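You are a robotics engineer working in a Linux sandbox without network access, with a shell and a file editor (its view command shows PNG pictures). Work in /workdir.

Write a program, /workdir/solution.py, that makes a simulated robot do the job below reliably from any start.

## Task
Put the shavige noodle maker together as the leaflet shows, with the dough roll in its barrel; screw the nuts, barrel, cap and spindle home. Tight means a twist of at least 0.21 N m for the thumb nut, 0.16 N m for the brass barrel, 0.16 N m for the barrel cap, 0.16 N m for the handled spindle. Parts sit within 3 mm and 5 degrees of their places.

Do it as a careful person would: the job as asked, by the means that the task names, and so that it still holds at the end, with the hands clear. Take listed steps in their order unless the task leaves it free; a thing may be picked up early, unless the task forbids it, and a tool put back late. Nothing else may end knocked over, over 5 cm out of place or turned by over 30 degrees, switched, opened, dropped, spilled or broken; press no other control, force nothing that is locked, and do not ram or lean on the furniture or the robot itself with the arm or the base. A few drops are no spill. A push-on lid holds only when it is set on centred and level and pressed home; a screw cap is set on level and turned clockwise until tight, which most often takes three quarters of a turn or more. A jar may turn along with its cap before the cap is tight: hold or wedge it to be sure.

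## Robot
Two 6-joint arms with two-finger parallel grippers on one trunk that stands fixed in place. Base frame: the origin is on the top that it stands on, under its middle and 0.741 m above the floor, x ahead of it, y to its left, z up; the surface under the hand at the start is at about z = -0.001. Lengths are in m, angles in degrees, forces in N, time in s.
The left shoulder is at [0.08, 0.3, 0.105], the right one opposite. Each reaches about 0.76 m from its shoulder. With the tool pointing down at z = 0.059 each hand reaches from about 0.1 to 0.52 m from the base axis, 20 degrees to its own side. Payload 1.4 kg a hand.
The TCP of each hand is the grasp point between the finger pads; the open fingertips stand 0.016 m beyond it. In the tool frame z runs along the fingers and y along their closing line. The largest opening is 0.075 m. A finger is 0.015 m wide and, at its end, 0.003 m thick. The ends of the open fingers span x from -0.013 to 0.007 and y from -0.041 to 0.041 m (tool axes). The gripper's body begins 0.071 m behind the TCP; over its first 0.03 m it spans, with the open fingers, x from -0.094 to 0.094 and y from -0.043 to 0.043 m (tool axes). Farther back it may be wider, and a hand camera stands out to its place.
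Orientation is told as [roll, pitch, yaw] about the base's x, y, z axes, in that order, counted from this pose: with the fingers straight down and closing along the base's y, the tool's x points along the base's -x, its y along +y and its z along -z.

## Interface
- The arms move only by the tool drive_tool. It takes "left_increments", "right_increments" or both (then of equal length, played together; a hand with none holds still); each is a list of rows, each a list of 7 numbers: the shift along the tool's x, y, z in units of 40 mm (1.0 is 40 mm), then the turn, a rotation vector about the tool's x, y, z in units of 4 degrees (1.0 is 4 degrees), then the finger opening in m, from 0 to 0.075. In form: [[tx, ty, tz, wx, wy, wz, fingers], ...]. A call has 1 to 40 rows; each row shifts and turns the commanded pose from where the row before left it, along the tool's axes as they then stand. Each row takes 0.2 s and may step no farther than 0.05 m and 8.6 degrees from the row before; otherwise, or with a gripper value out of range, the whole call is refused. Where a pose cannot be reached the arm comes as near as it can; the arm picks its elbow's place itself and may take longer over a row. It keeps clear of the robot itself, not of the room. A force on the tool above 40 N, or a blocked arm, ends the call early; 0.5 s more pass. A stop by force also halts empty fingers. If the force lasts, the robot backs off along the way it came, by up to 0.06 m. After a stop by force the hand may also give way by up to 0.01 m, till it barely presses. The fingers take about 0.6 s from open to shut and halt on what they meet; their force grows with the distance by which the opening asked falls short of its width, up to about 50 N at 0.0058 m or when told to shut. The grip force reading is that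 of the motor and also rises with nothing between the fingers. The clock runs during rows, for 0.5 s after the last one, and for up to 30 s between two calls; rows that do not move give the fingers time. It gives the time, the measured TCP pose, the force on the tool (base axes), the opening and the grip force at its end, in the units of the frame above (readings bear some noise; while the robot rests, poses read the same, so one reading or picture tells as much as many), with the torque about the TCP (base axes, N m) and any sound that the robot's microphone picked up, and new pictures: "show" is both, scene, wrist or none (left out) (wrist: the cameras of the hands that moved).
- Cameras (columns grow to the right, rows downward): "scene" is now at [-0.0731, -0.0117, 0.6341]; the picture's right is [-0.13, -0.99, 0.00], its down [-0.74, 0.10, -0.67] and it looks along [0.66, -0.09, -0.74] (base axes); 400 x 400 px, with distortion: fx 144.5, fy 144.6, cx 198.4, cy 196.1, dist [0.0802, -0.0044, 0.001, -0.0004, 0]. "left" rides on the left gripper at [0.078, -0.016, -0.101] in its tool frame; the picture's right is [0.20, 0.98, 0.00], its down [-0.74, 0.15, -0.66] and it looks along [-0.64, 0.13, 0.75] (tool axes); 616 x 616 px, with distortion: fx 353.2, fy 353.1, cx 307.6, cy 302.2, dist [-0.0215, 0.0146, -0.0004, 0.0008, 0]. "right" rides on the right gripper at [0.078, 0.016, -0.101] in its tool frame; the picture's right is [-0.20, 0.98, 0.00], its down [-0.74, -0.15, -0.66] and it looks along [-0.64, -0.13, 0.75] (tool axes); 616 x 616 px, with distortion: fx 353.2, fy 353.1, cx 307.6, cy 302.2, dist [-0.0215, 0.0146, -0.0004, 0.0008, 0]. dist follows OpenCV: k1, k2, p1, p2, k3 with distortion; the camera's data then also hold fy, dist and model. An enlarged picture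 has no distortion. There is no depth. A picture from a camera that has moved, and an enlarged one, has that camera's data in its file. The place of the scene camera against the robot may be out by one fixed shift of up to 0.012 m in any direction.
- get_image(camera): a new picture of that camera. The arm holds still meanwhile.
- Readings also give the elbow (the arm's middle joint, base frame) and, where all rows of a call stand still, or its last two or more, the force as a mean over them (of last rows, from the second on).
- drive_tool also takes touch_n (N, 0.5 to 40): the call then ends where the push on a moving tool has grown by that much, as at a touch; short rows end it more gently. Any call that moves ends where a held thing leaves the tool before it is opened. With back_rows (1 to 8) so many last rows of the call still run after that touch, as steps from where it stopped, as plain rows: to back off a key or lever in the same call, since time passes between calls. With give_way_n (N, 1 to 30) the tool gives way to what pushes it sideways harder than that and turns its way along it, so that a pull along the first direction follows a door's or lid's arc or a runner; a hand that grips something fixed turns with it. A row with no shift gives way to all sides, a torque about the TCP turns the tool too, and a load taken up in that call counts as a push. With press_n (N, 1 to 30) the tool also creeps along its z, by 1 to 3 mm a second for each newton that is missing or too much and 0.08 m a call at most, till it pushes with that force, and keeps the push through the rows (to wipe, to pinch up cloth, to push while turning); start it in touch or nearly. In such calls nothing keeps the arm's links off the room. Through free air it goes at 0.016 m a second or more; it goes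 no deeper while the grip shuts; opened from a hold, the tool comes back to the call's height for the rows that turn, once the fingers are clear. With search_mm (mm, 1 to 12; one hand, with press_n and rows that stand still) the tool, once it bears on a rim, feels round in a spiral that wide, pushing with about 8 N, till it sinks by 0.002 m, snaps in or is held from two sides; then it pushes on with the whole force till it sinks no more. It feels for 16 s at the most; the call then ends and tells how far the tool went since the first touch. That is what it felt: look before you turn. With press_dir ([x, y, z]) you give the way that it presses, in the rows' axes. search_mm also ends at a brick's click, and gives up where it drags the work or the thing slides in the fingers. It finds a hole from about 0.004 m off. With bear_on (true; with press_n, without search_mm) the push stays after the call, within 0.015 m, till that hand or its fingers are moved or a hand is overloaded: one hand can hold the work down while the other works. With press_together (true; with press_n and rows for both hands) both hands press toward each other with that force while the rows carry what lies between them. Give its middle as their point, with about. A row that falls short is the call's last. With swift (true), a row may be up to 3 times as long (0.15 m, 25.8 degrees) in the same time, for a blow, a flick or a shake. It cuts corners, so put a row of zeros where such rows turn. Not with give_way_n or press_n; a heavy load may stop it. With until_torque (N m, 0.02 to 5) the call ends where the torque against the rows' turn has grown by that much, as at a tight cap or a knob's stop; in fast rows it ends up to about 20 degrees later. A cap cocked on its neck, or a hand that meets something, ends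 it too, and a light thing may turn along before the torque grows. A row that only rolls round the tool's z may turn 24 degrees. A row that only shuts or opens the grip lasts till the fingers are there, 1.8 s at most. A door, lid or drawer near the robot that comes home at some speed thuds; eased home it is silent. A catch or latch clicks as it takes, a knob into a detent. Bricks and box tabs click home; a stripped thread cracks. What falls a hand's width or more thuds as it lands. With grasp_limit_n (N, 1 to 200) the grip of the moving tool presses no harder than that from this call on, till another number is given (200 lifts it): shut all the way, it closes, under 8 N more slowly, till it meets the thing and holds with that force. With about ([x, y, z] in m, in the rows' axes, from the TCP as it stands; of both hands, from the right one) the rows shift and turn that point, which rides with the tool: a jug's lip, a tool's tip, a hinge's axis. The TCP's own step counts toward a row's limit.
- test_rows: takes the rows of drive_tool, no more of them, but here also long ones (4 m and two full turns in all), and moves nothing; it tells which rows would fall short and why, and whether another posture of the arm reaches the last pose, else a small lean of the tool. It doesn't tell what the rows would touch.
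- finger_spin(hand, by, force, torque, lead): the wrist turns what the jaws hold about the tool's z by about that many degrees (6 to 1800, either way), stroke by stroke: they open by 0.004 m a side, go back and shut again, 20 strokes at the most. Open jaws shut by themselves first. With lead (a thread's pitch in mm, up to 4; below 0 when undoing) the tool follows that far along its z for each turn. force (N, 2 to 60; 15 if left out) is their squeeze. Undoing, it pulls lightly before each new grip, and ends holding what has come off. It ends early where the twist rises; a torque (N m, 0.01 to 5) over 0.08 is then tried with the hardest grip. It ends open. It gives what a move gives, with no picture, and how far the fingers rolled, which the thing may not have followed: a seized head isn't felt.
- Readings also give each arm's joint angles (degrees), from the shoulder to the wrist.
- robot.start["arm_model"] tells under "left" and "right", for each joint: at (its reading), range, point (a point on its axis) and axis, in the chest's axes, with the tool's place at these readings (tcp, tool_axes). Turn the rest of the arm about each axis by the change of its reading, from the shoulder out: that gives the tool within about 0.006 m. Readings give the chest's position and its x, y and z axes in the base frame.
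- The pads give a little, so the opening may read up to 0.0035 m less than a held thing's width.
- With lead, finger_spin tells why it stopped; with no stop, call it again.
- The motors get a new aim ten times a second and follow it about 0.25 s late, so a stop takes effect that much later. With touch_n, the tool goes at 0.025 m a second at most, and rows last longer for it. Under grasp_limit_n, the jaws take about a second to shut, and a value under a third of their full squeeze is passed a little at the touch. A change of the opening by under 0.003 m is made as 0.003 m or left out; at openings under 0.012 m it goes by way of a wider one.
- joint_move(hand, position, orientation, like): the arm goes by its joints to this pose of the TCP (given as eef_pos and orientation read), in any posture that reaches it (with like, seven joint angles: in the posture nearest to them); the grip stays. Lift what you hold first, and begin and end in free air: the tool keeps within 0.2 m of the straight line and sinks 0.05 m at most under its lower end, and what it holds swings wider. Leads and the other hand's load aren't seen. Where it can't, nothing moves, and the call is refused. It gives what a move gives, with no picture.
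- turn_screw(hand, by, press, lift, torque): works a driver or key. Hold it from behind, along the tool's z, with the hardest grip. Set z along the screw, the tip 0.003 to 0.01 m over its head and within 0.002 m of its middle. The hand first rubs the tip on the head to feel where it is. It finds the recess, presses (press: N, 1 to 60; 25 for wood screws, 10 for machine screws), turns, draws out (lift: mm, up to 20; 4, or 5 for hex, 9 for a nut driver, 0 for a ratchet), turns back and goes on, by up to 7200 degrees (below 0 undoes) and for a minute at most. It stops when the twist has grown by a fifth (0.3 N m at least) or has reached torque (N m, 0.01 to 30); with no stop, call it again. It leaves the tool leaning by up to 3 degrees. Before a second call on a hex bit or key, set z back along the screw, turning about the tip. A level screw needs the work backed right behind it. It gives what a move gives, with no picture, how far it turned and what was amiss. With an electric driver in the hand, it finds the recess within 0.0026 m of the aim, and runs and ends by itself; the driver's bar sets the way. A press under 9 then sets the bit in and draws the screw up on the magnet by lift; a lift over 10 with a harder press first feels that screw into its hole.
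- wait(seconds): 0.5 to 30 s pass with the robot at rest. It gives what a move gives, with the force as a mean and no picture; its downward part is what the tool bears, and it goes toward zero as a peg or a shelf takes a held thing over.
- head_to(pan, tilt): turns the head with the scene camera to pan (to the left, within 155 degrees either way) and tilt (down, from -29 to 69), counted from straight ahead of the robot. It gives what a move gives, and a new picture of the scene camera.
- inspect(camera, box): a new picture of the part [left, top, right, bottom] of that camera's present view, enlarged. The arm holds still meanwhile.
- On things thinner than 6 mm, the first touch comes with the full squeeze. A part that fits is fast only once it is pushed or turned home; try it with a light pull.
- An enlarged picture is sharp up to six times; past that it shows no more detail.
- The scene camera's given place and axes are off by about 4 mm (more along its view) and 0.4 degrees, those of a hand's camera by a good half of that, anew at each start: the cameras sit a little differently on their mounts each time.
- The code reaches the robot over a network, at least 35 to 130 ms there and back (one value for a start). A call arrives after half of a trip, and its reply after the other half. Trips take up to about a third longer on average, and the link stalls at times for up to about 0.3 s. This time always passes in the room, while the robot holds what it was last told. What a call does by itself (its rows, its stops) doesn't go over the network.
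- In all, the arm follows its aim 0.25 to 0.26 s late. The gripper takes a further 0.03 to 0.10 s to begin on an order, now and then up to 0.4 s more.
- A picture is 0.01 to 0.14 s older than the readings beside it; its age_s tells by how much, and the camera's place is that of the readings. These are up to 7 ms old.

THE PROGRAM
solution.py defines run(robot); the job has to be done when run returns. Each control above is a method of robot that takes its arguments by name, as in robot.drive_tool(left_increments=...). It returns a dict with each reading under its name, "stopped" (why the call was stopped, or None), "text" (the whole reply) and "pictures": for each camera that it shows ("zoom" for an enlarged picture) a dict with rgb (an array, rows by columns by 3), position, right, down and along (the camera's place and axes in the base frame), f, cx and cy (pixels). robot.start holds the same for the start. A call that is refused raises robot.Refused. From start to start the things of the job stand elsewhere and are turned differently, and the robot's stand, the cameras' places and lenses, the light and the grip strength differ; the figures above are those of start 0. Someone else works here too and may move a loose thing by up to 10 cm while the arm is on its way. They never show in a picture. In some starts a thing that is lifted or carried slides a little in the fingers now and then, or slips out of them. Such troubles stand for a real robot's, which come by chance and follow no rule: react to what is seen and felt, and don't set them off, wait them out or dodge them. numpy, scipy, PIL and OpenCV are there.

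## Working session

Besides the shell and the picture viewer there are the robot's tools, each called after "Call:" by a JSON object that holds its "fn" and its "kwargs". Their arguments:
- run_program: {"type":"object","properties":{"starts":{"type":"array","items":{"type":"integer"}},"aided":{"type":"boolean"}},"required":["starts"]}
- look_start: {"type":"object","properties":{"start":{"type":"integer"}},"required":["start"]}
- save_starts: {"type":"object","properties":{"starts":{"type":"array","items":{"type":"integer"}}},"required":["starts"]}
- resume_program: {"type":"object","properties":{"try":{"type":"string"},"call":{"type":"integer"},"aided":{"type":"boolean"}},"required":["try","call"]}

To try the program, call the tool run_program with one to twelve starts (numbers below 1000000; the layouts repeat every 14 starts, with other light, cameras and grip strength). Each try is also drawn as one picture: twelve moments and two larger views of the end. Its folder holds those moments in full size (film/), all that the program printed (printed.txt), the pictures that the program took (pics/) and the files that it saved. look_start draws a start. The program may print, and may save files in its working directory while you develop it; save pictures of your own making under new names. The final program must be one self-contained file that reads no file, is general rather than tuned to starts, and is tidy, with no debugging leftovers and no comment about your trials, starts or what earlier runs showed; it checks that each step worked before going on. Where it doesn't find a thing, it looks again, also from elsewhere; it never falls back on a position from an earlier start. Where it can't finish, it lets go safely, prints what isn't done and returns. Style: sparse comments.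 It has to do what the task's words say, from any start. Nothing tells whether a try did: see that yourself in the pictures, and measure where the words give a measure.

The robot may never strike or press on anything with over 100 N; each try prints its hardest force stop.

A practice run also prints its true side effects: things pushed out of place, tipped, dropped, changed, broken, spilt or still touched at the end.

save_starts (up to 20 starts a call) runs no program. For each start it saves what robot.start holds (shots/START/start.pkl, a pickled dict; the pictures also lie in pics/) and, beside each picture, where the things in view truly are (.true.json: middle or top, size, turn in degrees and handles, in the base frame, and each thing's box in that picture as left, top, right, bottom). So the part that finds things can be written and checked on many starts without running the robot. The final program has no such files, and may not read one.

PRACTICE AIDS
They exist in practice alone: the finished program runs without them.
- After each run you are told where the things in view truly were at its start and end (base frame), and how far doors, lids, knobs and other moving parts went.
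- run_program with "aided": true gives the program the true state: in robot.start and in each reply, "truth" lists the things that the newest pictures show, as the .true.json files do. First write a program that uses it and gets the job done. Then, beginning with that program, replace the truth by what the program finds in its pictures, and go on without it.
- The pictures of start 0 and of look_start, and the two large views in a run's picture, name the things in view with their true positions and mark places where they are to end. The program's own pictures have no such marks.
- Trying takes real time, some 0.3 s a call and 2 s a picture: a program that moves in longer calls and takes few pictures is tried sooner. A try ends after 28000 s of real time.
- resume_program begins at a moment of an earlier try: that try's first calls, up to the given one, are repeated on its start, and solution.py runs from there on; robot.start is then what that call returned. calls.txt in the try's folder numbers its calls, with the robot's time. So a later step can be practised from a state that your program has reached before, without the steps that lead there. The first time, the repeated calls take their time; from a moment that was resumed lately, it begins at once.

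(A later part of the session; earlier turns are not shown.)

```bash
cd /workdir/dev && cat j_find.py k_survey.py l_plan.py
```

```text
from i_sight import *

# Number, colour of the main body and least score of a fit, in the order of the search.
LOOKS = {"base": (1, "grey", 0.5), "saucer": (1, "blue", 0.3), "collar": (1, "warm", 0.4), "barrel": (1, "warm", 0.5),
         "cap": (1, "warm", 0.5), "holder": (1, "warm", 0.45), "spindle": (1, "warm", 0.28), "leg": (3, "warm", 0.55),
         "piston": (1, "warm", 0.71), "cup": (1, "grey", 0.6), "dough": (1, "pale", 0.7), "sieve": (1, "grey", 0.72),
         "nut": (3, "grey", 0.68)}
# The tilts, other than upright, at which a part can lie on the table.
TILTS = {"cup": (90, 180), "leg": (90,), "collar": (180,), "nut": (47, 90, 180), "sieve": (90, 180),
         "barrel": (94, 180), "dough": (90,), "piston": (90, 142, 180), "cap": (90, 136, 180), "spindle": (90, 180)}
FLAT = ("plate", "saucer")


def resting(kind, tilt, yaw):
    R = rot(Z * yaw * DEG) @ rot(Y * tilt * DEG) @ rot(Z * 90 * DEG * (kind == "spindle"))
    return frame(-Z * (SKINS[kind] @ R[2]).min(), R)


class Plan(View):
    """Pictures taken from one place, redrawn as if the camera looked straight down, a millimetre to the pixel."""

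    CORNER = np.array([-0.03, -1.0])
    SIZE = (800, 2000)

    def __init__(self, eye, table):
        self.table, self.pose = table, frame(eye, np.array([Y, X, -Z]).T)
        self.f, self.centre = (eye[2] - table) / MM, (eye[:2] - self.CORNER)[::-1] / MM
        self.rgb, self.valid = np.zeros(self.SIZE + (3,), np.uint8), np.zeros(self.SIZE, bool)

    def paste(self, view, clear):
        square = np.float32([(0, 0), (1, 0), (1, 1), (0, 1)]) * 20 + len(view.rgb) / 2
        warp = cv2.getPerspectiveTransform(square, np.float32(self.project(view.on_plane(square, self.table))))
        inside = cv2.warpPerspective(np.full(view.rgb.shape[:2], 255, np.uint8), warp, self.SIZE[::-1]) == 255
        new = inside & clear & ~self.valid
        ahead = self.on_plane(np.argwhere(new)[:, ::-1], self.table) - view.pose[:3, 3]
        new[new] = ahead @ view.pose[:3, 2] > 0
        self.rgb[new], self.valid[new] = cv2.warpPerspective(view.rgb, warp, self.SIZE[::-1])[new], True

    def finish(self):
        """Sort the pixels by how they differ from the bare table around them."""
        View.__init__(self, self.rgb, self.f, self.centre, self.pose, valid=ndimage.binary_erosion(self.valid, None, 3))
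        tones = cv2.transform(np.log(cv2.GaussianBlur(np.float32(self.rgb), (0, 0), 1.0) + 6),
                              np.array([(1 / 3, 1 / 3, 1 / 3), (1, 0, -1), (0.5, -1, 0.5)]))
        tones -= np.median(tones[::4, ::4][self.valid[::4, ::4]], 0)
        for blur, limit in ((20, 0.4), (8, 0.2)):
            bare = np.float32(self.valid & (abs(tones) < (limit, 0.15, 0.08)).all(2))[::4, ::4]
            ground = cv2.GaussianBlur(tones[::4, ::4] * bare[..., None], (0, 0), blur)
            tones -= cv2.resize(ground / (cv2.GaussianBlur(bare, (0, 0), blur)[..., None] + 0.02), self.SIZE[::-1])
        light, warmth, tint = np.moveaxis(tones * self.valid[..., None], 2, 0)
        self.colours = {"warm": warmth > 0.42, "blue": warmth < -0.14, "grey": (warmth < 0.42) & (abs(tint) < 0.25),
                        "pale": (light > 0.12) & (warmth < 0.42) & (abs(tint) < 0.25)}
        self.covered = (light > 0.25) | (light < -0.8) | (abs(warmth) > 0.25) | (abs(tint) > 0.2)
        self.rims = cv2.morphologyEx(np.uint8(self.covered | (light > 0.16)), cv2.MORPH_CLOSE, np.ones((5, 5))) > 0
        solid = cv2.dilate(np.uint8(self.rims), np.ones((4, 4)))[::4, ::4]
        solid = np.uint8(ndimage.binary_fill_holes(np.pad(solid, ((0, 40), (0, 0)), "edge")))
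        core = cv2.morphologyEx(solid, cv2.MORPH_OPEN, np.ones((33, 33)))
        self.core, self.large = (cv2.resize(mask[:-40], self.SIZE[::-1]) > 0
                                 for mask in (core, cv2.dilate(core, np.ones((15, 15))) & solid))
        return self

    def at(self, mask, points):
        u, v = np.moveaxis(np.round(self.project(points)).astype(int), -1, 0)
        return mask[np.clip(v, 0, self.SIZE[0] - 1), np.clip(u, 0, self.SIZE[1] - 1)]

    def silhouette(self, things, margin):
        mask = np.zeros(self.SIZE, np.uint8)
        for thing in things:
            for hull in HULLS[thing.kind]:
                rim = cv2.convexHull(np.int32(self.project(apply(thing.pose, hull)) + 0.5))
                cv2.polylines(cv2.fillConvexPoly(mask, rim, 1), [rim], True, 1, 2 * margin)
        return mask > 0

    def sweep(self, solids, pose, shifts):
        """How well the outline of a body lies on edges, for each of the level shifts."""
        bare = copy.copy(self)
        bare.valid = np.broadcast_to(True, self.SIZE)
        line, maps = Outline(solids, shifted(pose, shifts.mean(0)), bare), self.edge_maps(3)
        steps, score = np.float32(shifts - shifts.mean(0))[:, :2].T, np.zeros(len(shifts))
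        for points, keep in ((30, len(shifts)), (200, len(shifts) // 20 + 20)):
            pick, best = slice(None, None, len(line.weights) // points + 1), np.argsort(-score)[:keep]
            where = np.int32((np.float32(line.flow[pick, :, :2]) @ steps[:, best] + np.float32(line.pixels[pick, :, None])) / 3 + 1.5)
            hits = maps.take((line.bins[pick, None] * maps.shape[1] + where[:, 1]) * maps.shape[2] + where[:, 0], mode="clip")
            score[:] = 0
            score[best] = line.weights[pick] @ hits / (line.weights[pick].sum() + 0.1)
        return score

    def candidates(self, kind, known, tumbled):
        """Fits of that kind of thing wherever its colour shows, the best first."""
        colour, solids, eye = LOOKS[kind][1], SHAPES[kind], self.pose[:3, 3]
        free = self.valid & ~self.large & ~self.silhouette([t for t in known if t.kind not in FLAT + ("base",) * tumbled], 2)
        mask, showing = self.colours[colour] & free, self.covered | self.colours["pale"]
        stray = showing & free & ~self.silhouette(known, 3)
        own, anything = (np.where(free, np.float32(m), 0.6) for m in (mask, showing))
        body, skin = (p[::len(p) // 60 + 1] for p in (solids[0].skin(6 * MM), SKINS[kind]))

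        def likeness(pose, shifts=np.zeros(3)):
            a, b = (self.at(m, apply(pose, p) + shifts[..., None, :]).mean(-1) for m, p in ((own, body), (anything, skin)))
            return np.minimum(1, a / 0.55) * (np.minimum(1, b / 0.85) ** 2 if colour == "warm" else 1)

        spots, starts = 3 * np.argwhere(ndimage.binary_dilation(mask[::3, ::3], None, 7 if kind in PERIODS else 2)), []
        for tilt in (0,) + TILTS.get(kind, ())[:9 if tumbled else kind in ("barrel", "spindle")]:
            for yaw in range(0, 360 if tilt % 180 else PERIODS.get(kind, 1), 8):
                rest = shifted(resting(kind, tilt, yaw), Z * self.table)
                middle = apply(rest, skin.mean(0))
                shifts = self.on_plane(spots[:, ::-1], middle[2]) - middle
                tiles = spots // (400 if kind == "base" else 200 if tilt or kind in PERIODS else 100) @ [1, 8]
                for group in (shifts[tiles == tile] for tile in np.unique(tiles)):
                    score = self.sweep(solids, rest, group)
                    score[score > 0] *= likeness(rest, group[score > 0])
                    for _ in range(3):
                        starts.append((score.max(), shifted(rest, group[score.argmax()])))
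                        score[norm(group - group[score.argmax()], axis=1) < 0.012] = 0
        fits = []
        for _, start in sorted(starts, key=lambda s: -s[0])[:60]:
            thing = Thing(kind, start)
            if len(fits) > 24 or any(norm(gap(start, f.pose) / TWIST) < 9 for f in fits):
                continue
            view = self.behind([(t.solids, t.pose) for t in known if t.kind not in FLAT and in_line(eye, t, thing)])
            turn = 6 * (kind in PERIODS or abs(start[2, 2]) < 0.9)
            fit = Fit(solids, start, spread(9 if kind == "base" else (4, 4, 2), (1.5, 1.5, turn)), [view], (3, 2, 1.4, 0.8))
            thing.pose = fit.pose
            rim = self.silhouette([thing], 4) & ~self.silhouette([thing], 2)
            fit.score *= likeness(fit.pose) * min(1, fit.seen / 0.6) * min(1, 1.2 - stray[rim].sum() / (rim.sum() + 1))
            fit.score *= 1 if start[2, 2] > 0.9 else 0.95
            fits.append(fit)
        return sorted(fits, key=lambda fit: -fit.score)
from j_find import *


class Survey(Sight):
    """Finding the parts, and mapping whatever else stands on the table."""

    def __init__(self, robot):
        super().__init__(robot)
        self.plan, self.refuted = None, []

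    def park(self, arm, outward=128):
        posture = np.array([-outward, 32, 38, 80, 90, 0]) * DEG
        if abs(arm.q - posture).max() > 6 * DEG:
            self.travel(arm, posture)

    def make_way(self, arm):
        self.park(self.arms[arm is self.arms[0]])

    def unshaded(self, plan, holder=None):
        """The pixels that the robot itself does not hide."""
        mask, rays = np.ones(plan.SIZE, np.uint8), unit(np.array(box(*[(-1, 0, 1)] * 3), float))
        groups = [(POLE[:2] if holder is None else POLE, 0.012)]
        for arm in self.arms:
            *links, hand = arm.hull.balls(arm.q, arm.hull.hand(arm.width))
            groups += [(np.vstack(links), 0.014), (hand, 0.005) if arm is holder else (hand[::-3], 0.018)]
        for balls, margin in groups:
            for rim in balls[:, None, :3] + (balls[:, None, 3:] + margin) * rays:
                if rim[:, 2].max() < plan.pose[2, 3] - 0.02:
                    cv2.fillConvexPoly(mask, cv2.convexHull(np.int32(plan.project(rim))), 0)
        return mask > 0

    def overview(self):
        """Piece the table together from the scene camera while the arms stand aside."""
        plan, size = Plan((self.scene_fix @ camera_pose(self.lens))[:3, 3], self.table), len(self.lens["rgb"])
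        cells = plan.on_plane(np.mgrid[5:plan.SIZE[1]:10, 5:plan.SIZE[0]:10].T.reshape(-1, 2), self.table)
        pixels = self.raw_pixels(None, cells)
        reach = np.min([norm(cells - arm.chain.points[0], axis=1) for arm in self.arms], 0)
        wanted, tiles = (reach < 0.76) & (abs(pixels / size - 0.5).max(1) < 0.49), pixels // (size / 6.4) @ [1, 8]
        for inward in (None, *self.arms):
            for arm in sorted(self.arms, key=lambda a: a is inward):
                self.park(arm, -45 if arm is inward else 128)
            clear = self.unshaded(plan)
            todo = wanted & (clear & ~plan.valid)[5::10, 5::10].ravel()
            for tile in np.unique(tiles[todo]):
                if (todo & (tiles == tile)).sum() > 8:
                    plan.paste(self.look(None, cells[todo & (tiles == tile)]), clear)
        self.plan = plan.finish()
        return plan

    def glance(self, point):
        """The table around a point, from above, by the nearer hand that gets there."""
        for arm in sorted(self.arms, key=lambda a: norm(a.chain.points[0] - point)):
            self.make_way(arm)
            choices = self.viewpoints(arm, point, 0.24, 0.42, 0.12)
            if len(choices):
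                eyes = (arm.chain.forward(choices) @ arm.mount)[:, :3, 3]
                arm.opening = OPEN
                self.travel(arm, choices[unit(eyes - point)[:, 2].argmax()])
                view = self.look(arm, point + np.array(box((-0.15, 0.15), (-0.15, 0.15), (0,))))
                plan = Plan(view.pose[:3, 3], self.table)
                plan.paste(view, self.unshaded(plan, arm))
                return plan.finish()
        return None

    def missing(self, kinds):
        return [kind for kind in kinds if sum(t.kind == kind for t in self.things) < LOOKS[kind][0]]

    def lose(self, thing):
        self.things.remove(thing)
        self.refuted.append(thing)

    def take_stock(self, plan, kinds):
        for kind in self.missing(kinds):
            found, tumbled = [], any(t.kind == kind for t in self.refuted)
            for fit in plan.candidates(kind, self.things, tumbled):
                thing = Thing(kind, fit.pose)
                doubts = sum(t.kind == kind and norm(t.centre - thing.centre) < 0.012
                             and t.pose[:3, 2] @ fit.pose[:3, 2] > 0.9 for t in self.refuted)
                found.append((fit.score * 0.9 ** doubts, thing))
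            for score, thing in sorted(found, key=lambda f: -f[0]):
                if (score > LOOKS[kind][2] and self.missing([kind])
                        and all(norm(t.centre - thing.centre) > 0.02 for t in self.things if t.kind == kind)):
                    self.log("found", kind, score, thing.centre / MM, thing.pose[:3, 2])
                    self.things.append(thing)
                    if kind == "base":
                        self.built.append(thing)
                        self.table = plan.table = thing.pose[2, 3]
                    for holder in (t for t in self.things if t.kind == "holder" and kind == "spindle"):
                        if norm(holder.pose[:2, 3] - thing.centre[:2]) < 0.02:
                            thing.pose[:3, 3] = apply(holder.pose, 6 * MM * Z)
        self.debug_plan(plan)

    def map_clutter(self):
        """Distances to all else that the overview shows: small things are taken as low, large ones as leaning back."""
        plan, known = self.plan, self.plan.silhouette(self.things, 11)
        plan.rims &= ~known
        small = ndimage.binary_fill_holes(plan.rims & ~plan.large) & ~known
        small = cv2.morphologyEx(np.uint8(small), cv2.MORPH_OPEN, np.ones((9, 9))) > 0
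        self.corner = np.r_[plan.CORNER, self.table]
        cells = self.corner + self.CELL * np.moveaxis(np.mgrid[:100, :250, :40], 0, -1)
        heights = cells[..., 2] - self.table
        depth = self.CELL * plan.at(plan.core, cells[:, :, :1]).cumsum(0)
        standing = np.logical_and.accumulate(plan.at(plan.large | ~plan.valid, cells), 2) & (heights < 2.5 * depth)
        taken = standing | plan.at(small, cells) & (heights < 0.045) & ~plan.at(known, cells[:, :, :1])
        taken[-1] = True
        self.clutter = np.float32(ndimage.distance_transform_edt(~taken) - 0.4) * self.CELL

    def seek(self, kinds, near=None, afresh=True):
        """Look for what is missing: where it was lost, over the whole table, then place by place from the hands."""
        blind = [(0.14, -0.42), (0.14, 0.42), (0.1, 0)]
        grid = [(x, y) for x in (0.45, 0.25, 0.6, 0.06) for y in (-0.12, -0.36, 0.12, -0.6, 0.36, 0.6)]
        for place in ([] if near is None else [near[:2]]) + [None] * afresh + blind + grid:
            plan = self.missing(kinds) and (self.overview() if place is None else self.glance(np.r_[place, self.table]))
            if plan:
                self.take_stock(plan, LOOKS)
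                self.map_clutter()
        if self.missing(kinds):
            raise Trouble("no %s is to be found" % self.missing(kinds)[0])
from k_survey import *

# Where a part can be held: how far the fingertips reach from its top and from its bottom, and its width there (mm).
HANDLE = (25, 37, 16.6)
BANDS = {"cup": [(17, 13, 62)], "leg": [(30, 30, 24)], "collar": [(9.5, 19, 49)], "nut": [(4, 13.5, 27)],
         "sieve": [(6, 9, 41)], "barrel": [(30, 45, 49), (3, 12, 58.6)], "dough": [(23, 13, 38)],
         "piston": [(15.5, 25, 14), (3, 14, 41)], "cap": [(6, 20, 58.6)],
         "spindle": [(58, 72, 20), (33, 47, 12), (16, 32, 12), HANDLE]}
PAD = np.array([-1, 0, 8]) * MM
GAP = 0.014


def spins(step, end=360):
    return frame(R=rot(np.outer(np.arange(0, end, step) * DEG, Z)))


def grasp(band, yaw, lean):
    """Tool poses in the frame of a part."""
    axes, pad = grip_axes(*np.broadcast_arrays(yaw, lean)), PAD + Z * 3.5 * MM * (band[2] < 13 or band is HANDLE)
    tips = axes[..., 2, :] @ (FINGERS[1][0].corners[:4] - pad).T
    height = np.where(axes[..., 2, 2] < 0.01, band[0] * MM - tips.min(-1), band[1] * MM - tips.max(-1))
    return frame(np.multiply.outer(height, Z) - axes @ pad, axes)


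class Holds:
    """All the ways to hold one kind of part, with a cost for how little of it the pads touch."""

    def __init__(self, kind, hull):
        def depth(points):
            return -np.min([solid.distance(points) for solid in SHAPES[kind]], 0)

        axis, rows = np.outer(np.arange(0.25, 80, 0.5) * MM, (0, 0, 1, 0)), []
        for band in BANDS[kind]:
            width, mount = band[2] * MM, ACROSS if band is HANDLE else np.eye(4)
            yaw, lean = np.mgrid[0:360 if band is HANDLE else PERIODS.get(kind, 1):15, -180:180:7.5].reshape(2, -1)
            tools, core = mount @ grasp(band, yaw * DEG, lean * DEG), carried(mount, axis)
            touch = ((FINGERS[1][0].distance(carried(inv(tools), core)[..., :3] + Y * MM) < 0)
                     & (depth(core[:, :3] + tools[:, None, :3, 1] * (width / 2 - 0.8 * MM)) > 0)).sum(1) / 2
            balls = carried(tools, hull.hand(width + 4 * MM))
            good = (touch > 1) & ((depth(balls[..., :3]) + balls[..., 3]).max(1) < 0)
            rows.append((tools[good], np.full(good.sum(), width), 25 / touch[good] ** 2 + 3 * (band != BANDS[kind][0])))
        self.tools, self.widths, self.costs = map(np.concatenate, zip(*rows))


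class Station:
    """Poses of a part that are as good as each other, and what each hold costs each arm there."""

    def __init__(self, poses, costs):
        self.poses, self.costs, self.best = poses, costs, costs.min(1)

    def pose(self, side, hold):
        return self.poses[self.costs[side, :, hold].argmin()]


class Planner(Survey):
    """Choosing hands and holds, with stops on the table where a single hold will not do."""

    STOP = 10.0

    def __init__(self, robot):
        super().__init__(robot)
        self.holds, self.shunned = {kind: Holds(kind, self.arms[0].hull) for kind in BANDS}, []

    def awkwardness(self, arm, tools, width, lift, skip):
        """The cost of reaching each tool pose and rising from it; infinite where that cannot be done."""
        cost, hand = np.full(tools.shape[:-2], np.inf), arm.hull.hand(min(width + GAP, OPEN))
        rind = hand[ConvexHull(hand[:, :3]).vertices]
        able = (tools[..., 2, :3] @ rind[:, :3].T - rind[:, 3]).min(-1) + tools[..., 2, 3] > self.table - 0.003
        if not able.any():
            return cost
        tools = tools[able]
        out = (tools[:, :3, 3] - arm.chain.points[0]) * (1, 1, 0)
        q = arm.chain.inverse(np.array([tools, shifted(tools, Z * lift), shifted(tools, 0.03 * out)]))
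        margin = arm.chain.margin(q - arm.offsets) / DEG
        margin = np.where(margin[2] > 0, margin[:2].min(0), -1)
        room = np.where(margin > 3, self.FAR, -1.0)
        for level in q[:2]:
            room[room > 0] = np.minimum(room[room > 0], self.clearance(arm, level[room > 0], hand, skip, True))
        total = (16 * np.exp(-abs(room) / 0.002) + 10 * np.exp((3 - margin) / 3.5) + (norm(out, axis=1) / 0.5) ** 4
                 + 6 * (1 + tools[:, 2, 2]) + (tools[:, 2, 1] / 0.2) ** 2
                 + ((q[0, :, 4] / DEG - 90) / 45) ** 2 + (q[0, :, 5] / DEG / 110) ** 2)
        for tool in self.shunned:
            total += 5 * (abs((tools - tool)[:, :3] / (0.35, 0.35, 0.35, 0.03)).max((1, 2)) < 1)
        cost[able] = np.where(room > 0, total, np.inf)
        return cost

    def station(self, kind, poses, lift=0.03, skip=()):
        holds = self.holds[kind]
        costs = np.zeros((2, len(poses), len(holds.tools)))
        for side, arm in enumerate(self.arms):
            for width in np.unique(holds.widths):
                alike = holds.widths == width
                costs[side][:, alike] = self.awkwardness(arm, poses[:, None] @ holds.tools[alike], width, lift, skip)
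        return Station(poses, costs)

    def rest(self, part, pose):
        return self.station(part.kind, pose @ spins(PERIODS.get(part.kind, 10)), skip=[part])

    def free_spots(self, part):
        """A roomy place on the table for each arm and one for both, not far from the part."""
        spots = np.array(box(np.arange(0.14, 0.55, 0.015), np.arange(-0.7, 0.7, 0.015), [self.table]))
        spots = spots[self.plan.at(self.plan.valid, spots)]
        room = self.room(np.insert(spots + 0.01 * Z, 3, 0.075, 1)[:, None], [part])
        off = np.array([(norm(spots - arm.chain.points[0], axis=1) - 0.38) ** 2 for arm in self.arms])
        worth = room - 0.04 * norm(spots - part.centre, axis=1) - 2.5 * np.vstack([off, off.max(0)])
        return spots[np.unique(np.where(room > part.reach - 0.065, worth, worth - 1).argmax(1))]

    def stops(self, part):
        """Stations on the table at which a part can be left and taken anew."""
        tilts = [0] * (part.kind != "spindle") + [t for t in TILTS[part.kind] if abs(t - 90) < 9]
        poses = [resting(part.kind, tilt, yaw) for tilt in tilts
                 for yaw in range(0, 360 if tilt else PERIODS.get(part.kind, 1), 20)]
        return [self.rest(part, shifted(pose, spot - apply(pose, part.middle) * (1, 1, 0)))
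                for spot in self.free_spots(part) for pose in poses]

    def next_move(self, part, start, goal):
        """The arm's number, the hold and the station for the first stage of the cheapest way to the goal."""
        costs = self.holds[part.kind].costs
        stations, onward = [goal], np.zeros(1)
        if (start.best + costs + goal.best).min() > self.STOP + 3 + (costs + goal.best).min():
            stations += self.stops(part)
            onward = np.r_[0, np.full(len(stations) - 1, np.inf)]
        table = np.array([station.best for station in stations])
        for _ in range(4):
            arrival = table + onward[:, None, None]
            onward = np.r_[0, self.STOP + (table[1:] + costs + arrival.min(0)).min((1, 2), initial=np.inf)]
        total = start.best + costs + arrival
        if np.isinf(total.min()):
            raise Trouble("no hand can bring the %s to its place" % part.kind)
        index, side, hold = np.unravel_index(total.argmin(), total.shape)
        self.log("move", part.kind, "stop" if index else "goal", side, "lean", np.arctan2(-self.holds[part.kind].tools[hold][2, 0], -self.holds[part.kind].tools[hold][2, 2]) / DEG, self.holds[part.kind].widths[hold] / MM, "cost", start.best[side, hold], costs[hold], table[index, side, hold], onward[index])
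        return side, hold, stations[index]
```

```bash
cd /workdir/dev && cat m_hands.py n_screw.py o_job.py; cat ../tools/sol_dev.py
```

```text
from l_plan import *

SQUEEZE = {"cup": 15, "leg": 25, "collar": 40, "nut": 25, "sieve": 20, "barrel": 40, "dough": 3.5, "piston": 20,
           "cap": 40, "spindle": 40}


def tilt(pose):
    return norm(swing(pose[:3, 2], Z))


class Hands(Planner):
    """Picking parts up, setting them down and fitting them, guided by the hands' cameras."""

    def check(self, arm, part, shift):
        """Measure a part anew; tells whether it is still there."""
        view = self.look(arm, around([part], (3 * shift + 4) * MM))
        turn = 4 * (part.kind in PERIODS or abs(part.pose[2, 2]) < 0.9)
        guesses = [turned(part.pose, part.centre, Z * yaw * DEG) for yaw in {0, -1.5 * turn, 1.5 * turn}]
        fit = self.match(part, view, spread((shift, shift, 2), (2, 2, turn)), guesses)
        self.debug("check", view, [part], fit)
        found = fit.score > (0.35 if part.kind == "spindle" else 0.5)
        if found:
            part.pose = fit.pose
        return found

    def pick(self, arm, part, hold, width):
        self.make_way(arm)
        arm.opening = min(width + GAP, OPEN)
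        self.shunned.append(part.pose @ hold)
        self.travel(arm, self.escape(arm, part.pose @ hold)[-1])
        if not self.check(arm, part, 6):
            self.lose(part)
            raise Trouble("the %s is not where it was" % part.kind)
        if self.clearance(arm, arm.chain.inverse(part.pose @ hold)[None], self.hand(arm), [part]) < -MM:
            raise Trouble("no room to take the %s that way" % part.kind)
        self.close_in(arm, part.pose @ hold)
        self.check(arm, part, 2)
        for _ in range(3):
            miss = gap(arm.tool, part.pose @ hold)
            self.log("miss", miss / TWIST)
            if norm(miss[:3]) < 1.5 * MM:
                break
            arm.nudge(arm.tool, miss, (1, 1, 1, 1.5, 1.5, 1.5) * TWIST)
        arm.shut(SQUEEZE[part.kind])
        self.log("shut", arm.width / MM, arm.squeeze)
        if not width - (9 if part.kind == "dough" else 5) * MM < arm.width < width + 3 * MM:
            raise Trouble("the fingers did not close on the %s" % part.kind)
        arm.load, part.width, part.anchor, part.grip = part, width, inv(hold), inv(hold)
        if part.kind == "dough":
            squash = np.outer(hold[:3, 1], hold[:3, 1]) * (1 - (arm.width + 1.8 * MM) / width)
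            part.solids = [Group(part.solids, frame(R=np.eye(3) - squash))]
        arm.doubt = arm.doubt + (0.3 * DEG) ** 2
        self.withdraw(arm)

    def release(self, arm):
        width = arm.load.width
        arm.unload()
        arm.open(width + GAP)
        self.withdraw(arm)

    def track_load(self, arm, view, search):
        """Measure how the held part sits: the pads keep it centred, but it may shift and swivel between them."""
        part, pad, closing = arm.load, apply(arm.tool, PAD), arm.tool[:3, 1]
        part.pose, anchor = arm.tool @ part.grip, arm.tool @ part.anchor
        axis = arm.tool[:3, 2] if part.kind == "spindle" else anchor[:3, 2]
        effect = np.kron(np.eye(2), np.array([np.cross(closing, axis), closing, axis]).T)
        effect[:3, 3:] = np.cross(effect[:3, :3].T, anchor[:3, 3] - pad).T
        prior = effect @ spread((2.5, 0.5, 2.5), (4 if part.kind == "spindle" else 0.8, 4, 3 * (part.kind in PERIODS))) @ effect.T
        fit = self.match(part, view, prior, [part.pose] * search, anchor)
        if fit.score < 0.55:
            guesses = [turned(anchor, pad, closing * swivel * DEG) @ frame(R=rot(Z * spin * DEG))
                       for swivel in range(-18, 19, 6) for spin in (range(-12, 13, 4) if part.kind in PERIODS else [0])]
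            fit = max(fit, self.match(part, view, 1.5 * prior, guesses), key=lambda f: f.score)
        self.debug("held", view, [part], fit)
        if fit.score < 0.3:
            raise Trouble("the %s does not show in the hand" % part.kind)
        part.pose, part.grip = fit.pose, inv(arm.tool) @ fit.pose

    def level(self):
        return frame(np.r_[self.base.pose[:2, 3], self.table], rot(Z * heading(self.base.pose[:3, 0])))

    def track_work(self, guide, view, shift):
        """Measure where the work stands, by one of its parts."""
        anchor = self.level() @ inv(self.base.pose) @ guide.pose
        fit = self.match(guide, view, spread((shift, shift, 1.3), (0.3, 0.3, 0.5)), [anchor] * (shift > 1), anchor)
        self.debug("target", view, [guide], fit)
        if fit.score < 0.35:
            raise Trouble("the %s is not where it was" % guide.kind)
        self.shift(self.built, fit.pose @ inv(guide.pose) @ self.base.pose)

    def compare(self, arm, guide, shift):
        """Measure the held part and the one it is to meet in one picture."""
        arm.load.pose = arm.tool @ arm.load.grip
        view = self.look(arm, around([arm.load, guide], (3 * shift + 3) * MM))
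        self.track_load(arm, view, shift > 1)
        self.track_work(guide, view, shift)

    def miss(self, arm, goal):
        part = arm.load
        part.pose = arm.tool @ part.grip
        miss = gap(part.pose, goal)
        if part.kind != "collar":
            miss[3:] = swing(part.pose[:3, 2], goal[:3, 2])
        return miss

    def bring(self, arm, goal, pace, free):
        twist = self.miss(arm, goal)
        arm.straight(nudged(arm.load.pose, twist) @ inv(arm.load.grip), pace, free)

    def align(self, arm, guide, place):
        """Bring the held part to a place given in the frame of the guide."""
        tolerance = (0.45, 0.45, 1.5, 1.2, 1.2, 0.45 if arm.load.kind == "collar" else 20) * TWIST
        for attempt in range(14):
            self.compare(arm, guide, 1)
            miss = self.miss(arm, guide.pose @ place)
            self.log("align", miss / TWIST)
            if norm(miss / tolerance) < 1.6 + 0.1 * attempt:
                return
            arm.nudge(arm.load.pose, miss, tolerance)
        raise Trouble("the %s will not line up" % arm.load.kind)

    def enter(self, arm, guide, place, depth):
        """Dip the held part below a place at the mouth; tells whether it went in."""
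        for attempt in range(3):
            miss = self.miss(arm, guide.pose @ place) * (1, 1, 1, 0, 0, 0)
            miss[2] -= depth
            arm.nudge(arm.load.pose, miss, (0.4, 0.4, 1, 2.5, 2.5, 2) * TWIST)
            self.compare(arm, guide, 1)
            miss = self.miss(arm, guide.pose @ place)
            self.log("enter", miss / TWIST, arm.force)
            if miss[2] > 0.5 * depth and norm(miss[:2]) < 3 * MM:
                return True
        return False

    def insert(self, arm, guide, seat, mouth, let_go):
        """Lower the held part through the mouth and let go of it, at these heights over its seat."""
        part, seat = arm.load, inv(guide.pose) @ seat

        def over(height):
            return guide.pose @ shifted(seat, Z * height)

        self.travel(arm, self.escape(arm, over(mouth + 0.008) @ inv(part.grip), 1)[-1])
        self.compare(arm, guide, 3)
        self.close_in(arm, over(mouth + 0.004) @ inv(part.grip), 1)
        for attempt in range(4):
            self.align(arm, guide, shifted(seat, Z * (mouth + 0.003)))
            if self.enter(arm, guide, shifted(seat, Z * mouth), min(mouth - let_go + MM, 0.005)):
                break
            self.bring(arm, over(mouth + 0.005), 0.3, False)
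        else:
            raise Trouble("the %s does not go in" % part.kind)
        self.bring(arm, over(let_go - (4 if part.kind == "piston" else 1) * MM), 0.3, False)
        self.log("lowered", self.miss(arm, over(let_go)) / TWIST, arm.force)
        if part.kind == "spindle":
            twists = frame(R=rot(np.outer(np.arange(1, 7) * -5 * DEG, Z)))
            tools = nudged(part.pose, self.miss(arm, over(let_go - 2 * MM))) @ twists @ inv(part.grip)
            arm.follow(arm.chain.inverse(tools), 0.5, False)
        self.release(arm)

    def set_down(self, arm, pose):
        part = arm.load
        self.travel(arm, self.escape(arm, pose @ inv(part.grip), 3)[-1])
        part.pose = arm.tool @ part.grip
        self.close_in(arm, pose @ inv(part.grip), 3)
        miss = gap(arm.tool @ part.grip, shifted(pose, -1.5 * MM * Z))
        self.log("set down", miss / TWIST)
        if miss[2] < -MM:
            arm.nudge(arm.tool @ part.grip, miss * (0, 0, 1, 0, 0, 0), TWIST)
        self.release(arm)
        part.pose = pose
        if not self.check(arm, part, 6):
            self.lose(part)
from m_hands import *

# Squeeze for running a thread down (N) and the twist that it is tightened with (N m).
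THREADS = {"nut": (25, 0.46), "barrel": (20, 0.6), "cap": (15, 0.6), "spindle": (50, 0.6)}
TURN = 2 * np.pi


class Arc:
    """A hand that turns about an upright axis, between two headings."""

    def __init__(self, arm, band, lean, low, high):
        self.arm, self.band, self.lean, self.low, self.high = arm, band, lean, low, high
        self.pivot, self.opening = None, min(band[2] * MM + GAP + 2 * MM, OPEN)

    @property
    def yaw(self):
        middle = (self.low + self.high) / 2
        return middle + wrap(heading(np.cross(self.arm.tool[:3, 1], Z)) - middle)

    def tool(self, yaw):
        return shifted(grasp(self.band, yaw, self.lean), self.pivot)

    def sweep(self, end, pace, pitch=0.0, **options):
        start = self.yaw
        yaws = np.linspace(start, end, int(abs(end - start) / (5 * DEG)) + 2)[1:]
        tools = shifted(self.tool(yaws), np.outer((yaws - start) / TURN * pitch, Z))
        stopped = self.arm.follow(self.arm.chain.inverse(tools), pace, not pitch, **options)
        self.pivot = self.pivot + (self.yaw - start) / TURN * pitch * Z
        return stopped

    def strain(self, goal):
        """Wind the hand on by small steps against a thread that is home; gives the largest twist."""
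        arm, start, most = self.arm, self.yaw, 0.0
        for yaw in np.arange(start - 4 * DEG, max(start - 34 * DEG, self.low - DEG), -4 * DEG):
            arm.follow([arm.chain.inverse(self.tool(yaw))], free=False)
            most = max(most, (arm.torque + np.cross(arm.tool[:3, 3] - self.pivot, arm.force))[2])
            if most > goal:
                break
        return most


class Screwing(Hands):
    """Running the threads down and tightening them."""

    def gauge(self, arm, part, guide, seat, spin=0):
        """How far a part on the work is off its seat: sideways, upwards and in tilt."""
        seat, place = inv(self.base.pose) @ np.array([seat, part.pose])
        view = self.look(arm, around([part, guide], 0.012))
        self.track_work(guide, view, 2.5)
        part.pose = self.base.pose @ place
        guesses = part.pose @ frame(R=rot(np.outer(np.arange(-spin, spin + 1, 6) * DEG, Z)))
        fit = self.match(part, view, spread((1.2, 1.2, 4), (2, 2, 4 * (part.kind in PERIODS))), guesses)
        self.debug("gauge", view, [part], fit)
        if fit.score < 0.35:
            raise Trouble("the %s does not show in its place" % part.kind)
        part.pose, off = fit.pose, inv(self.base.pose @ seat) @ fit.pose
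        self.log("off seat", part.kind, off[:3, 3] / MM, tilt(off) / DEG)
        return norm(off[:2, 3]), off[2, 3], tilt(off)

    def arcs(self, part, seat):
        """For each arm and lean, the longest run of headings over which the hand can turn about the part."""
        band, arcs = BANDS[part.kind][0], []
        for arm in self.arms:
            yaws = heading(seat[:3, 3] - arm.chain.points[0]) + np.arange(-130, 131, 5) * DEG
            for lean in np.arange(0, 51, 5) * DEG:
                arc, able = Arc(arm, band, lean, 0, 0), np.ones(len(yaws), bool)
                for arc.pivot in (seat[:3, 3], part.pose[:3, 3]):
                    q = arm.chain.inverse(arc.tool(yaws))
                    able &= arm.chain.margin(q - arm.offsets) > 4 * DEG
                    able[able] = self.clearance(arm, q[able], arm.hull.hand(arc.opening), [part], True) > 1.5 * MM
                runs, count = ndimage.label(able)
                if count:
                    arc.low, arc.high = yaws[runs == np.bincount(runs[able]).argmax()][[0, -1]]
                if arc.high - arc.low > 70 * DEG:
                    arcs.append(arc)
        if not arcs:
            raise Trouble("no hand can turn the %s" % part.kind)
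        return arcs

    def embrace(self, arc, yaw, part, guide, seat):
        """Set the open fingers around a part on the work."""
        arm, place = arc.arm, apply(inv(self.base.pose), np.r_[seat[:2, 3], part.pose[2, 3]])
        self.make_way(arm)
        arm.opening = arc.opening
        self.travel(arm, self.escape(arm, arc.tool(yaw), 3)[-1])
        self.track_work(guide, self.look(arm, around([part, guide], 0.012)), 2.5)
        arc.pivot = apply(self.base.pose, place)
        self.close_in(arm, arc.tool(yaw), 3)

    def tighten(self, arc, kind, pitch):
        """One slow stroke with the hardest grip; tells whether the thread took the full twist."""
        arc.arm.shut(50)
        while arc.yaw > arc.low + 15 * DEG and arc.sweep(arc.low + 10 * DEG, 0.7, pitch, until_torque=0.25):
            twist = arc.strain(THREADS[kind][1])
            self.log("strain", kind, twist, arc.yaw / DEG)
            if twist > 0.8 * THREADS[kind][1]:
                return True
        return False

    def wind(self, part, guide, seat, pitch, height):
        """Screw a round part home, stroke by stroke."""
        arc = max(self.arcs(part, seat), key=lambda a: a.high - a.low - a.lean)
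        arm, left, tight = arc.arm, height / pitch * TURN, False
        self.log("wind", part.kind, arm.side, arc.lean / DEG, arc.low / DEG, arc.high / DEG)
        self.embrace(arc, (arc.low + arc.high) / 2, part, guide, seat)
        while not tight and left > -TURN:
            arc.sweep(arc.high, 3, swift=True)
            if left > 70 * DEG:
                arm.shut(THREADS[part.kind][0])
                if arc.sweep(max(arc.low, arc.high - left + 45 * DEG), 2.5, pitch, swift=True, until_torque=0.2):
                    tight = self.tighten(arc, part.kind, pitch)
            else:
                tight = self.tighten(arc, part.kind, pitch)
            left -= max(arc.high - arc.yaw, 20 * DEG)
            self.log("stroke", left / DEG, arm.width / MM, (apply(arm.tool, PAD) - arc.pivot) / MM, arm.force, arm.torque)
            if not -5 < arm.width / MM - arc.band[2] < 3:
                raise Trouble("the fingers lost the %s" % part.kind)
            arm.open(arc.opening)
            part.pose[2, 3] = arc.pivot[2]
        self.withdraw(arm)
        return arm, tight

    def crank(self, arm, part, pitch, turn):
        """Push the spindle's handle round with the shut fingers, till it stiffens or has turned that far."""
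        pivot, handle = part.pose[:3, 3].copy(), heading(part.pose[:3, 0])
        outward = heading(pivot - arm.chain.points[0])
        first = outward + wrap(handle + 90 * DEG - outward, np.pi) + np.pi

        def tools(angles, lean):
            axes, sunk = grip_axes(outward, lean), np.maximum(first - angles - 70 * DEG, 0) / TURN * pitch
            return frame(pivot + np.c_[0.04 * np.cos(angles), 0.04 * np.sin(angles), 0.062 - sunk] - axes @ PAD, axes)

        marks = np.linspace(first, first - turn - 70 * DEG, int(turn / (30 * DEG)) + 4)
        lean = next((lean for lean in np.arange(30, 56, 5) * DEG
                     if arm.chain.margin(arm.chain.inverse(tools(marks, lean)) - arm.offsets).min() > 4 * DEG), 60 * DEG)
        arm.opening = 0.0
        self.close_in(arm, tools(marks, lean)[0], 3)
        for start, end in zip(marks, marks[1:]):
            arm.follow(arm.chain.inverse(tools(np.linspace(start, end, 4)[1:], lean)), 0.4, False)
            lag = wrap(heading(apply(arm.tool, PAD) - pivot) - end)
            done = max(first - end - lag - 70 * DEG, 0)
            part.pose = frame(pivot - Z * done / TURN * pitch, rot(Z * (handle - done)))
            self.log("crank", done / DEG, lag / DEG, arm.force)
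            if lag > 15 * DEG:
                break
        arm.follow(arm.chain.inverse(tools(end + lag + np.array([10, 25]) * DEG, lean)), 0.4)
        self.withdraw(arm)

    def wrench(self, part, guide, seat, pitch):
        """Tighten the spindle with the fingers astride its handle."""
        def grip(arc):
            handle = arc.low + 25 * DEG + (heading(part.pose[:3, 0]) - arc.low - 25 * DEG) % np.pi
            return min(handle - 5 * DEG, arc.high), handle - arc.high

        arc = min(self.arcs(part, seat), key=lambda a: a.lean + max(grip(a)[1], 0) + max(70 * DEG + a.low - grip(a)[0], 0))
        yaw, askew = grip(arc)
        self.log("wrench", arc.arm.side, arc.lean / DEG, arc.low / DEG, arc.high / DEG, yaw / DEG, askew / DEG)
        if askew > 62 * DEG:
            return None, False
        arc.opening = OPEN
        self.embrace(arc, yaw, part, guide, seat)
        tight = self.tighten(arc, "spindle", pitch)
        askew = np.arcsin(np.clip((arc.arm.width - 0.019) / 0.03, 0, 0.8))
        part.pose = frame(arc.pivot, rot(Z * (arc.yaw + askew)))
        self.log("wrenched", tight, arc.yaw / DEG, arc.arm.width / MM)
        arc.arm.open(OPEN)
        self.withdraw(arc.arm)
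        return arc.arm, tight

    def screw(self, arm, part, guide, place, pitch, height):
        for attempt in range(5):
            seat = self.base.pose @ place
            if part.kind != "spindle":
                arm, tight = self.wind(part, guide, seat, pitch, height)
            elif height > 0.3 * pitch:
                self.crank(arm, part, pitch, height / pitch * TURN)
                tight = False
            else:
                turner, tight = self.wrench(part, guide, seat, pitch)
                arm = turner or arm
                if not tight:
                    self.gauge(arm, part, guide, self.base.pose @ place, 90)
                    self.crank(arm, part, pitch, 70 * DEG)
            height = self.gauge(arm, part, guide, self.base.pose @ place, 90 * (part.kind == "spindle"))[1]
            if tight and height < 2.2 * MM:
                return
        raise Trouble("the %s does not screw home" % part.kind)
from n_screw import *

# In the leaflet's order: the part, the one it is sighted against, the height of its seat over the base,
# the heights over that seat at which it enters and is let go, and the pitch of its thread (mm).
STEPS = ([("cup", "base", 12, 4, 0, 0)] + 3 * [("leg", "base", 12, 83, 0, 0)] + [("collar", "base", 72, 23, 0, 0)]
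         + 3 * [("nut", "base", 80, 15, 7.5, 1.25)]
         + [("sieve", "collar", 88, 4, 0, 0), ("barrel", "collar", 80, 20, 6, 3), ("dough", "barrel", 100, 55, 33, 0),
            ("piston", "barrel", 136, 19, 0, 0), ("cap", "barrel", 143, 12, 9, 3), ("spindle", "cap", 164, 20, 16, 4)])


class Job(Screwing):
    """The whole assembly, step by step."""

    def __init__(self, robot):
        super().__init__(robot)
        self.done = 0

    def prepare(self):
        for arm in self.arms:
            over = arm.chain.points[0] * (1, 1, 0) + (0.32, 0, 0.27)
            arm.follow([arm.chain.inverse(frame(over, grip_axes(0, 35 * DEG)))])
        self.take_stock(self.overview(), ["base"])
        self.map_clutter()
        self.sight_base(None, spread(6, 1))
        for arm in self.arms:
            self.make_way(arm)
            self.calibrate(arm)
        self.plan.pose, self.plan.table = self.scene_fix @ self.plan.pose, self.table
        self.take_stock(self.plan, LOOKS)
        self.map_clutter()
        self.seek(BANDS, afresh=False)

    def goal(self, kind, seat, mouth, let_go):
        poses = shifted(seat, Z * (let_go + 3 * MM)) @ spins(120 if kind == "collar" else 10)
        station = self.station(kind, poses, mouth + 0.007 - let_go)
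        if kind == "spindle":
            outward = np.array([heading(seat[:3, 3] - arm.chain.points[0]) for arm in self.arms])
            askew = wrap(heading(poses[:, :3, 0].T) - outward[:, None] - 25 * DEG, np.pi)
            twisted = np.max([np.roll(station.costs, k, 1) for k in range(4)], 0)
            return Station(poses, twisted + (askew[..., None] / (30 * DEG)) ** 4)
        return station

    def fetch(self, kind, height, mouth, let_go):
        """Get a part into a hand that can fit it; gives the arm and the part's place on the base."""
        for _ in range(6):
            self.seek([kind], self.refuted[-1].centre if self.refuted else None)
            parts = [t for t in self.things if t.kind == kind and t not in self.built]
            seats = [self.base.pose @ shifted(T, Z * height) for T in (STUDS if LOOKS[kind][0] > 1 else [np.eye(4)])]
            seats = [s for s in seats if all(norm(t.pose[:3, 3] - s[:3, 3]) > 0.02 for t in self.built if t.kind == kind)]
            starts, goals = [self.rest(p, p.pose) for p in parts], [self.goal(kind, s, mouth, let_go) for s in seats]
            costs = np.minimum([[(start.best + goal.best).min() for goal in goals] for start in starts], 50)
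            i, j = min(zip(*linear_sum_assignment(costs)), key=lambda pair: costs[pair])
            side, hold, station = self.next_move(parts[i], starts[i], goals[j])
            arm, holds, parts[i].pose = self.arms[side], self.holds[kind], starts[i].pose(side, hold)
            self.pick(arm, parts[i], holds.tools[hold], holds.widths[hold])
            if station is goals[j]:
                return arm, inv(self.base.pose) @ shifted(station.pose(side, hold), -Z * (let_go + 3 * MM))
            self.set_down(arm, station.pose(side, hold))
        raise Trouble("the %s does not come to hand" % kind)

    def step(self, kind, guide, *sizes):
        height, mouth, let_go, pitch = np.multiply(sizes, MM)
        guide = next(t for t in self.built if t.kind == guide)
        self.shift(self.built, self.level())
        arm, place = self.fetch(kind, height, mouth, let_go)
        part = arm.load
        self.insert(arm, guide, self.base.pose @ place, mouth, let_go)
        part.pose = self.base.pose @ shifted(place, Z * let_go * (pitch > 0)) @ frame(R=rot(-Z * 30 * DEG * (kind == "spindle")))
        side, up, askew = self.gauge(arm, part, guide, self.base.pose @ place, 12 * (kind == "spindle"))
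        self.built.append(part)
        if pitch:
            self.screw(arm, part, guide, place, pitch, let_go - pitch / 12 * (kind == "spindle"))
        if kind != "spindle":
            part.pose = self.base.pose @ place
        self.shunned = []
import sys, traceback; sys.path.insert(0,'/workdir/dev')
from o_job import *
from devtools import *
class E(Job,Debug): pass
def run(robot):
    t=time.time(); e=E(Rec(robot))
    try:
        e.prepare(); e.save('0')
        for k,st in enumerate(STEPS):
            e.log('STEP',k,st[0]); e.step(*st); e.save(str(k+1))
        for a in e.arms: e.park(a)
        print('DONE')
    except Exception as x:
        e.log(traceback.format_exc()); print('FAIL',len(e.built),repr(x)[:150])
    e.log(time.time()-t,time.process_time())
```

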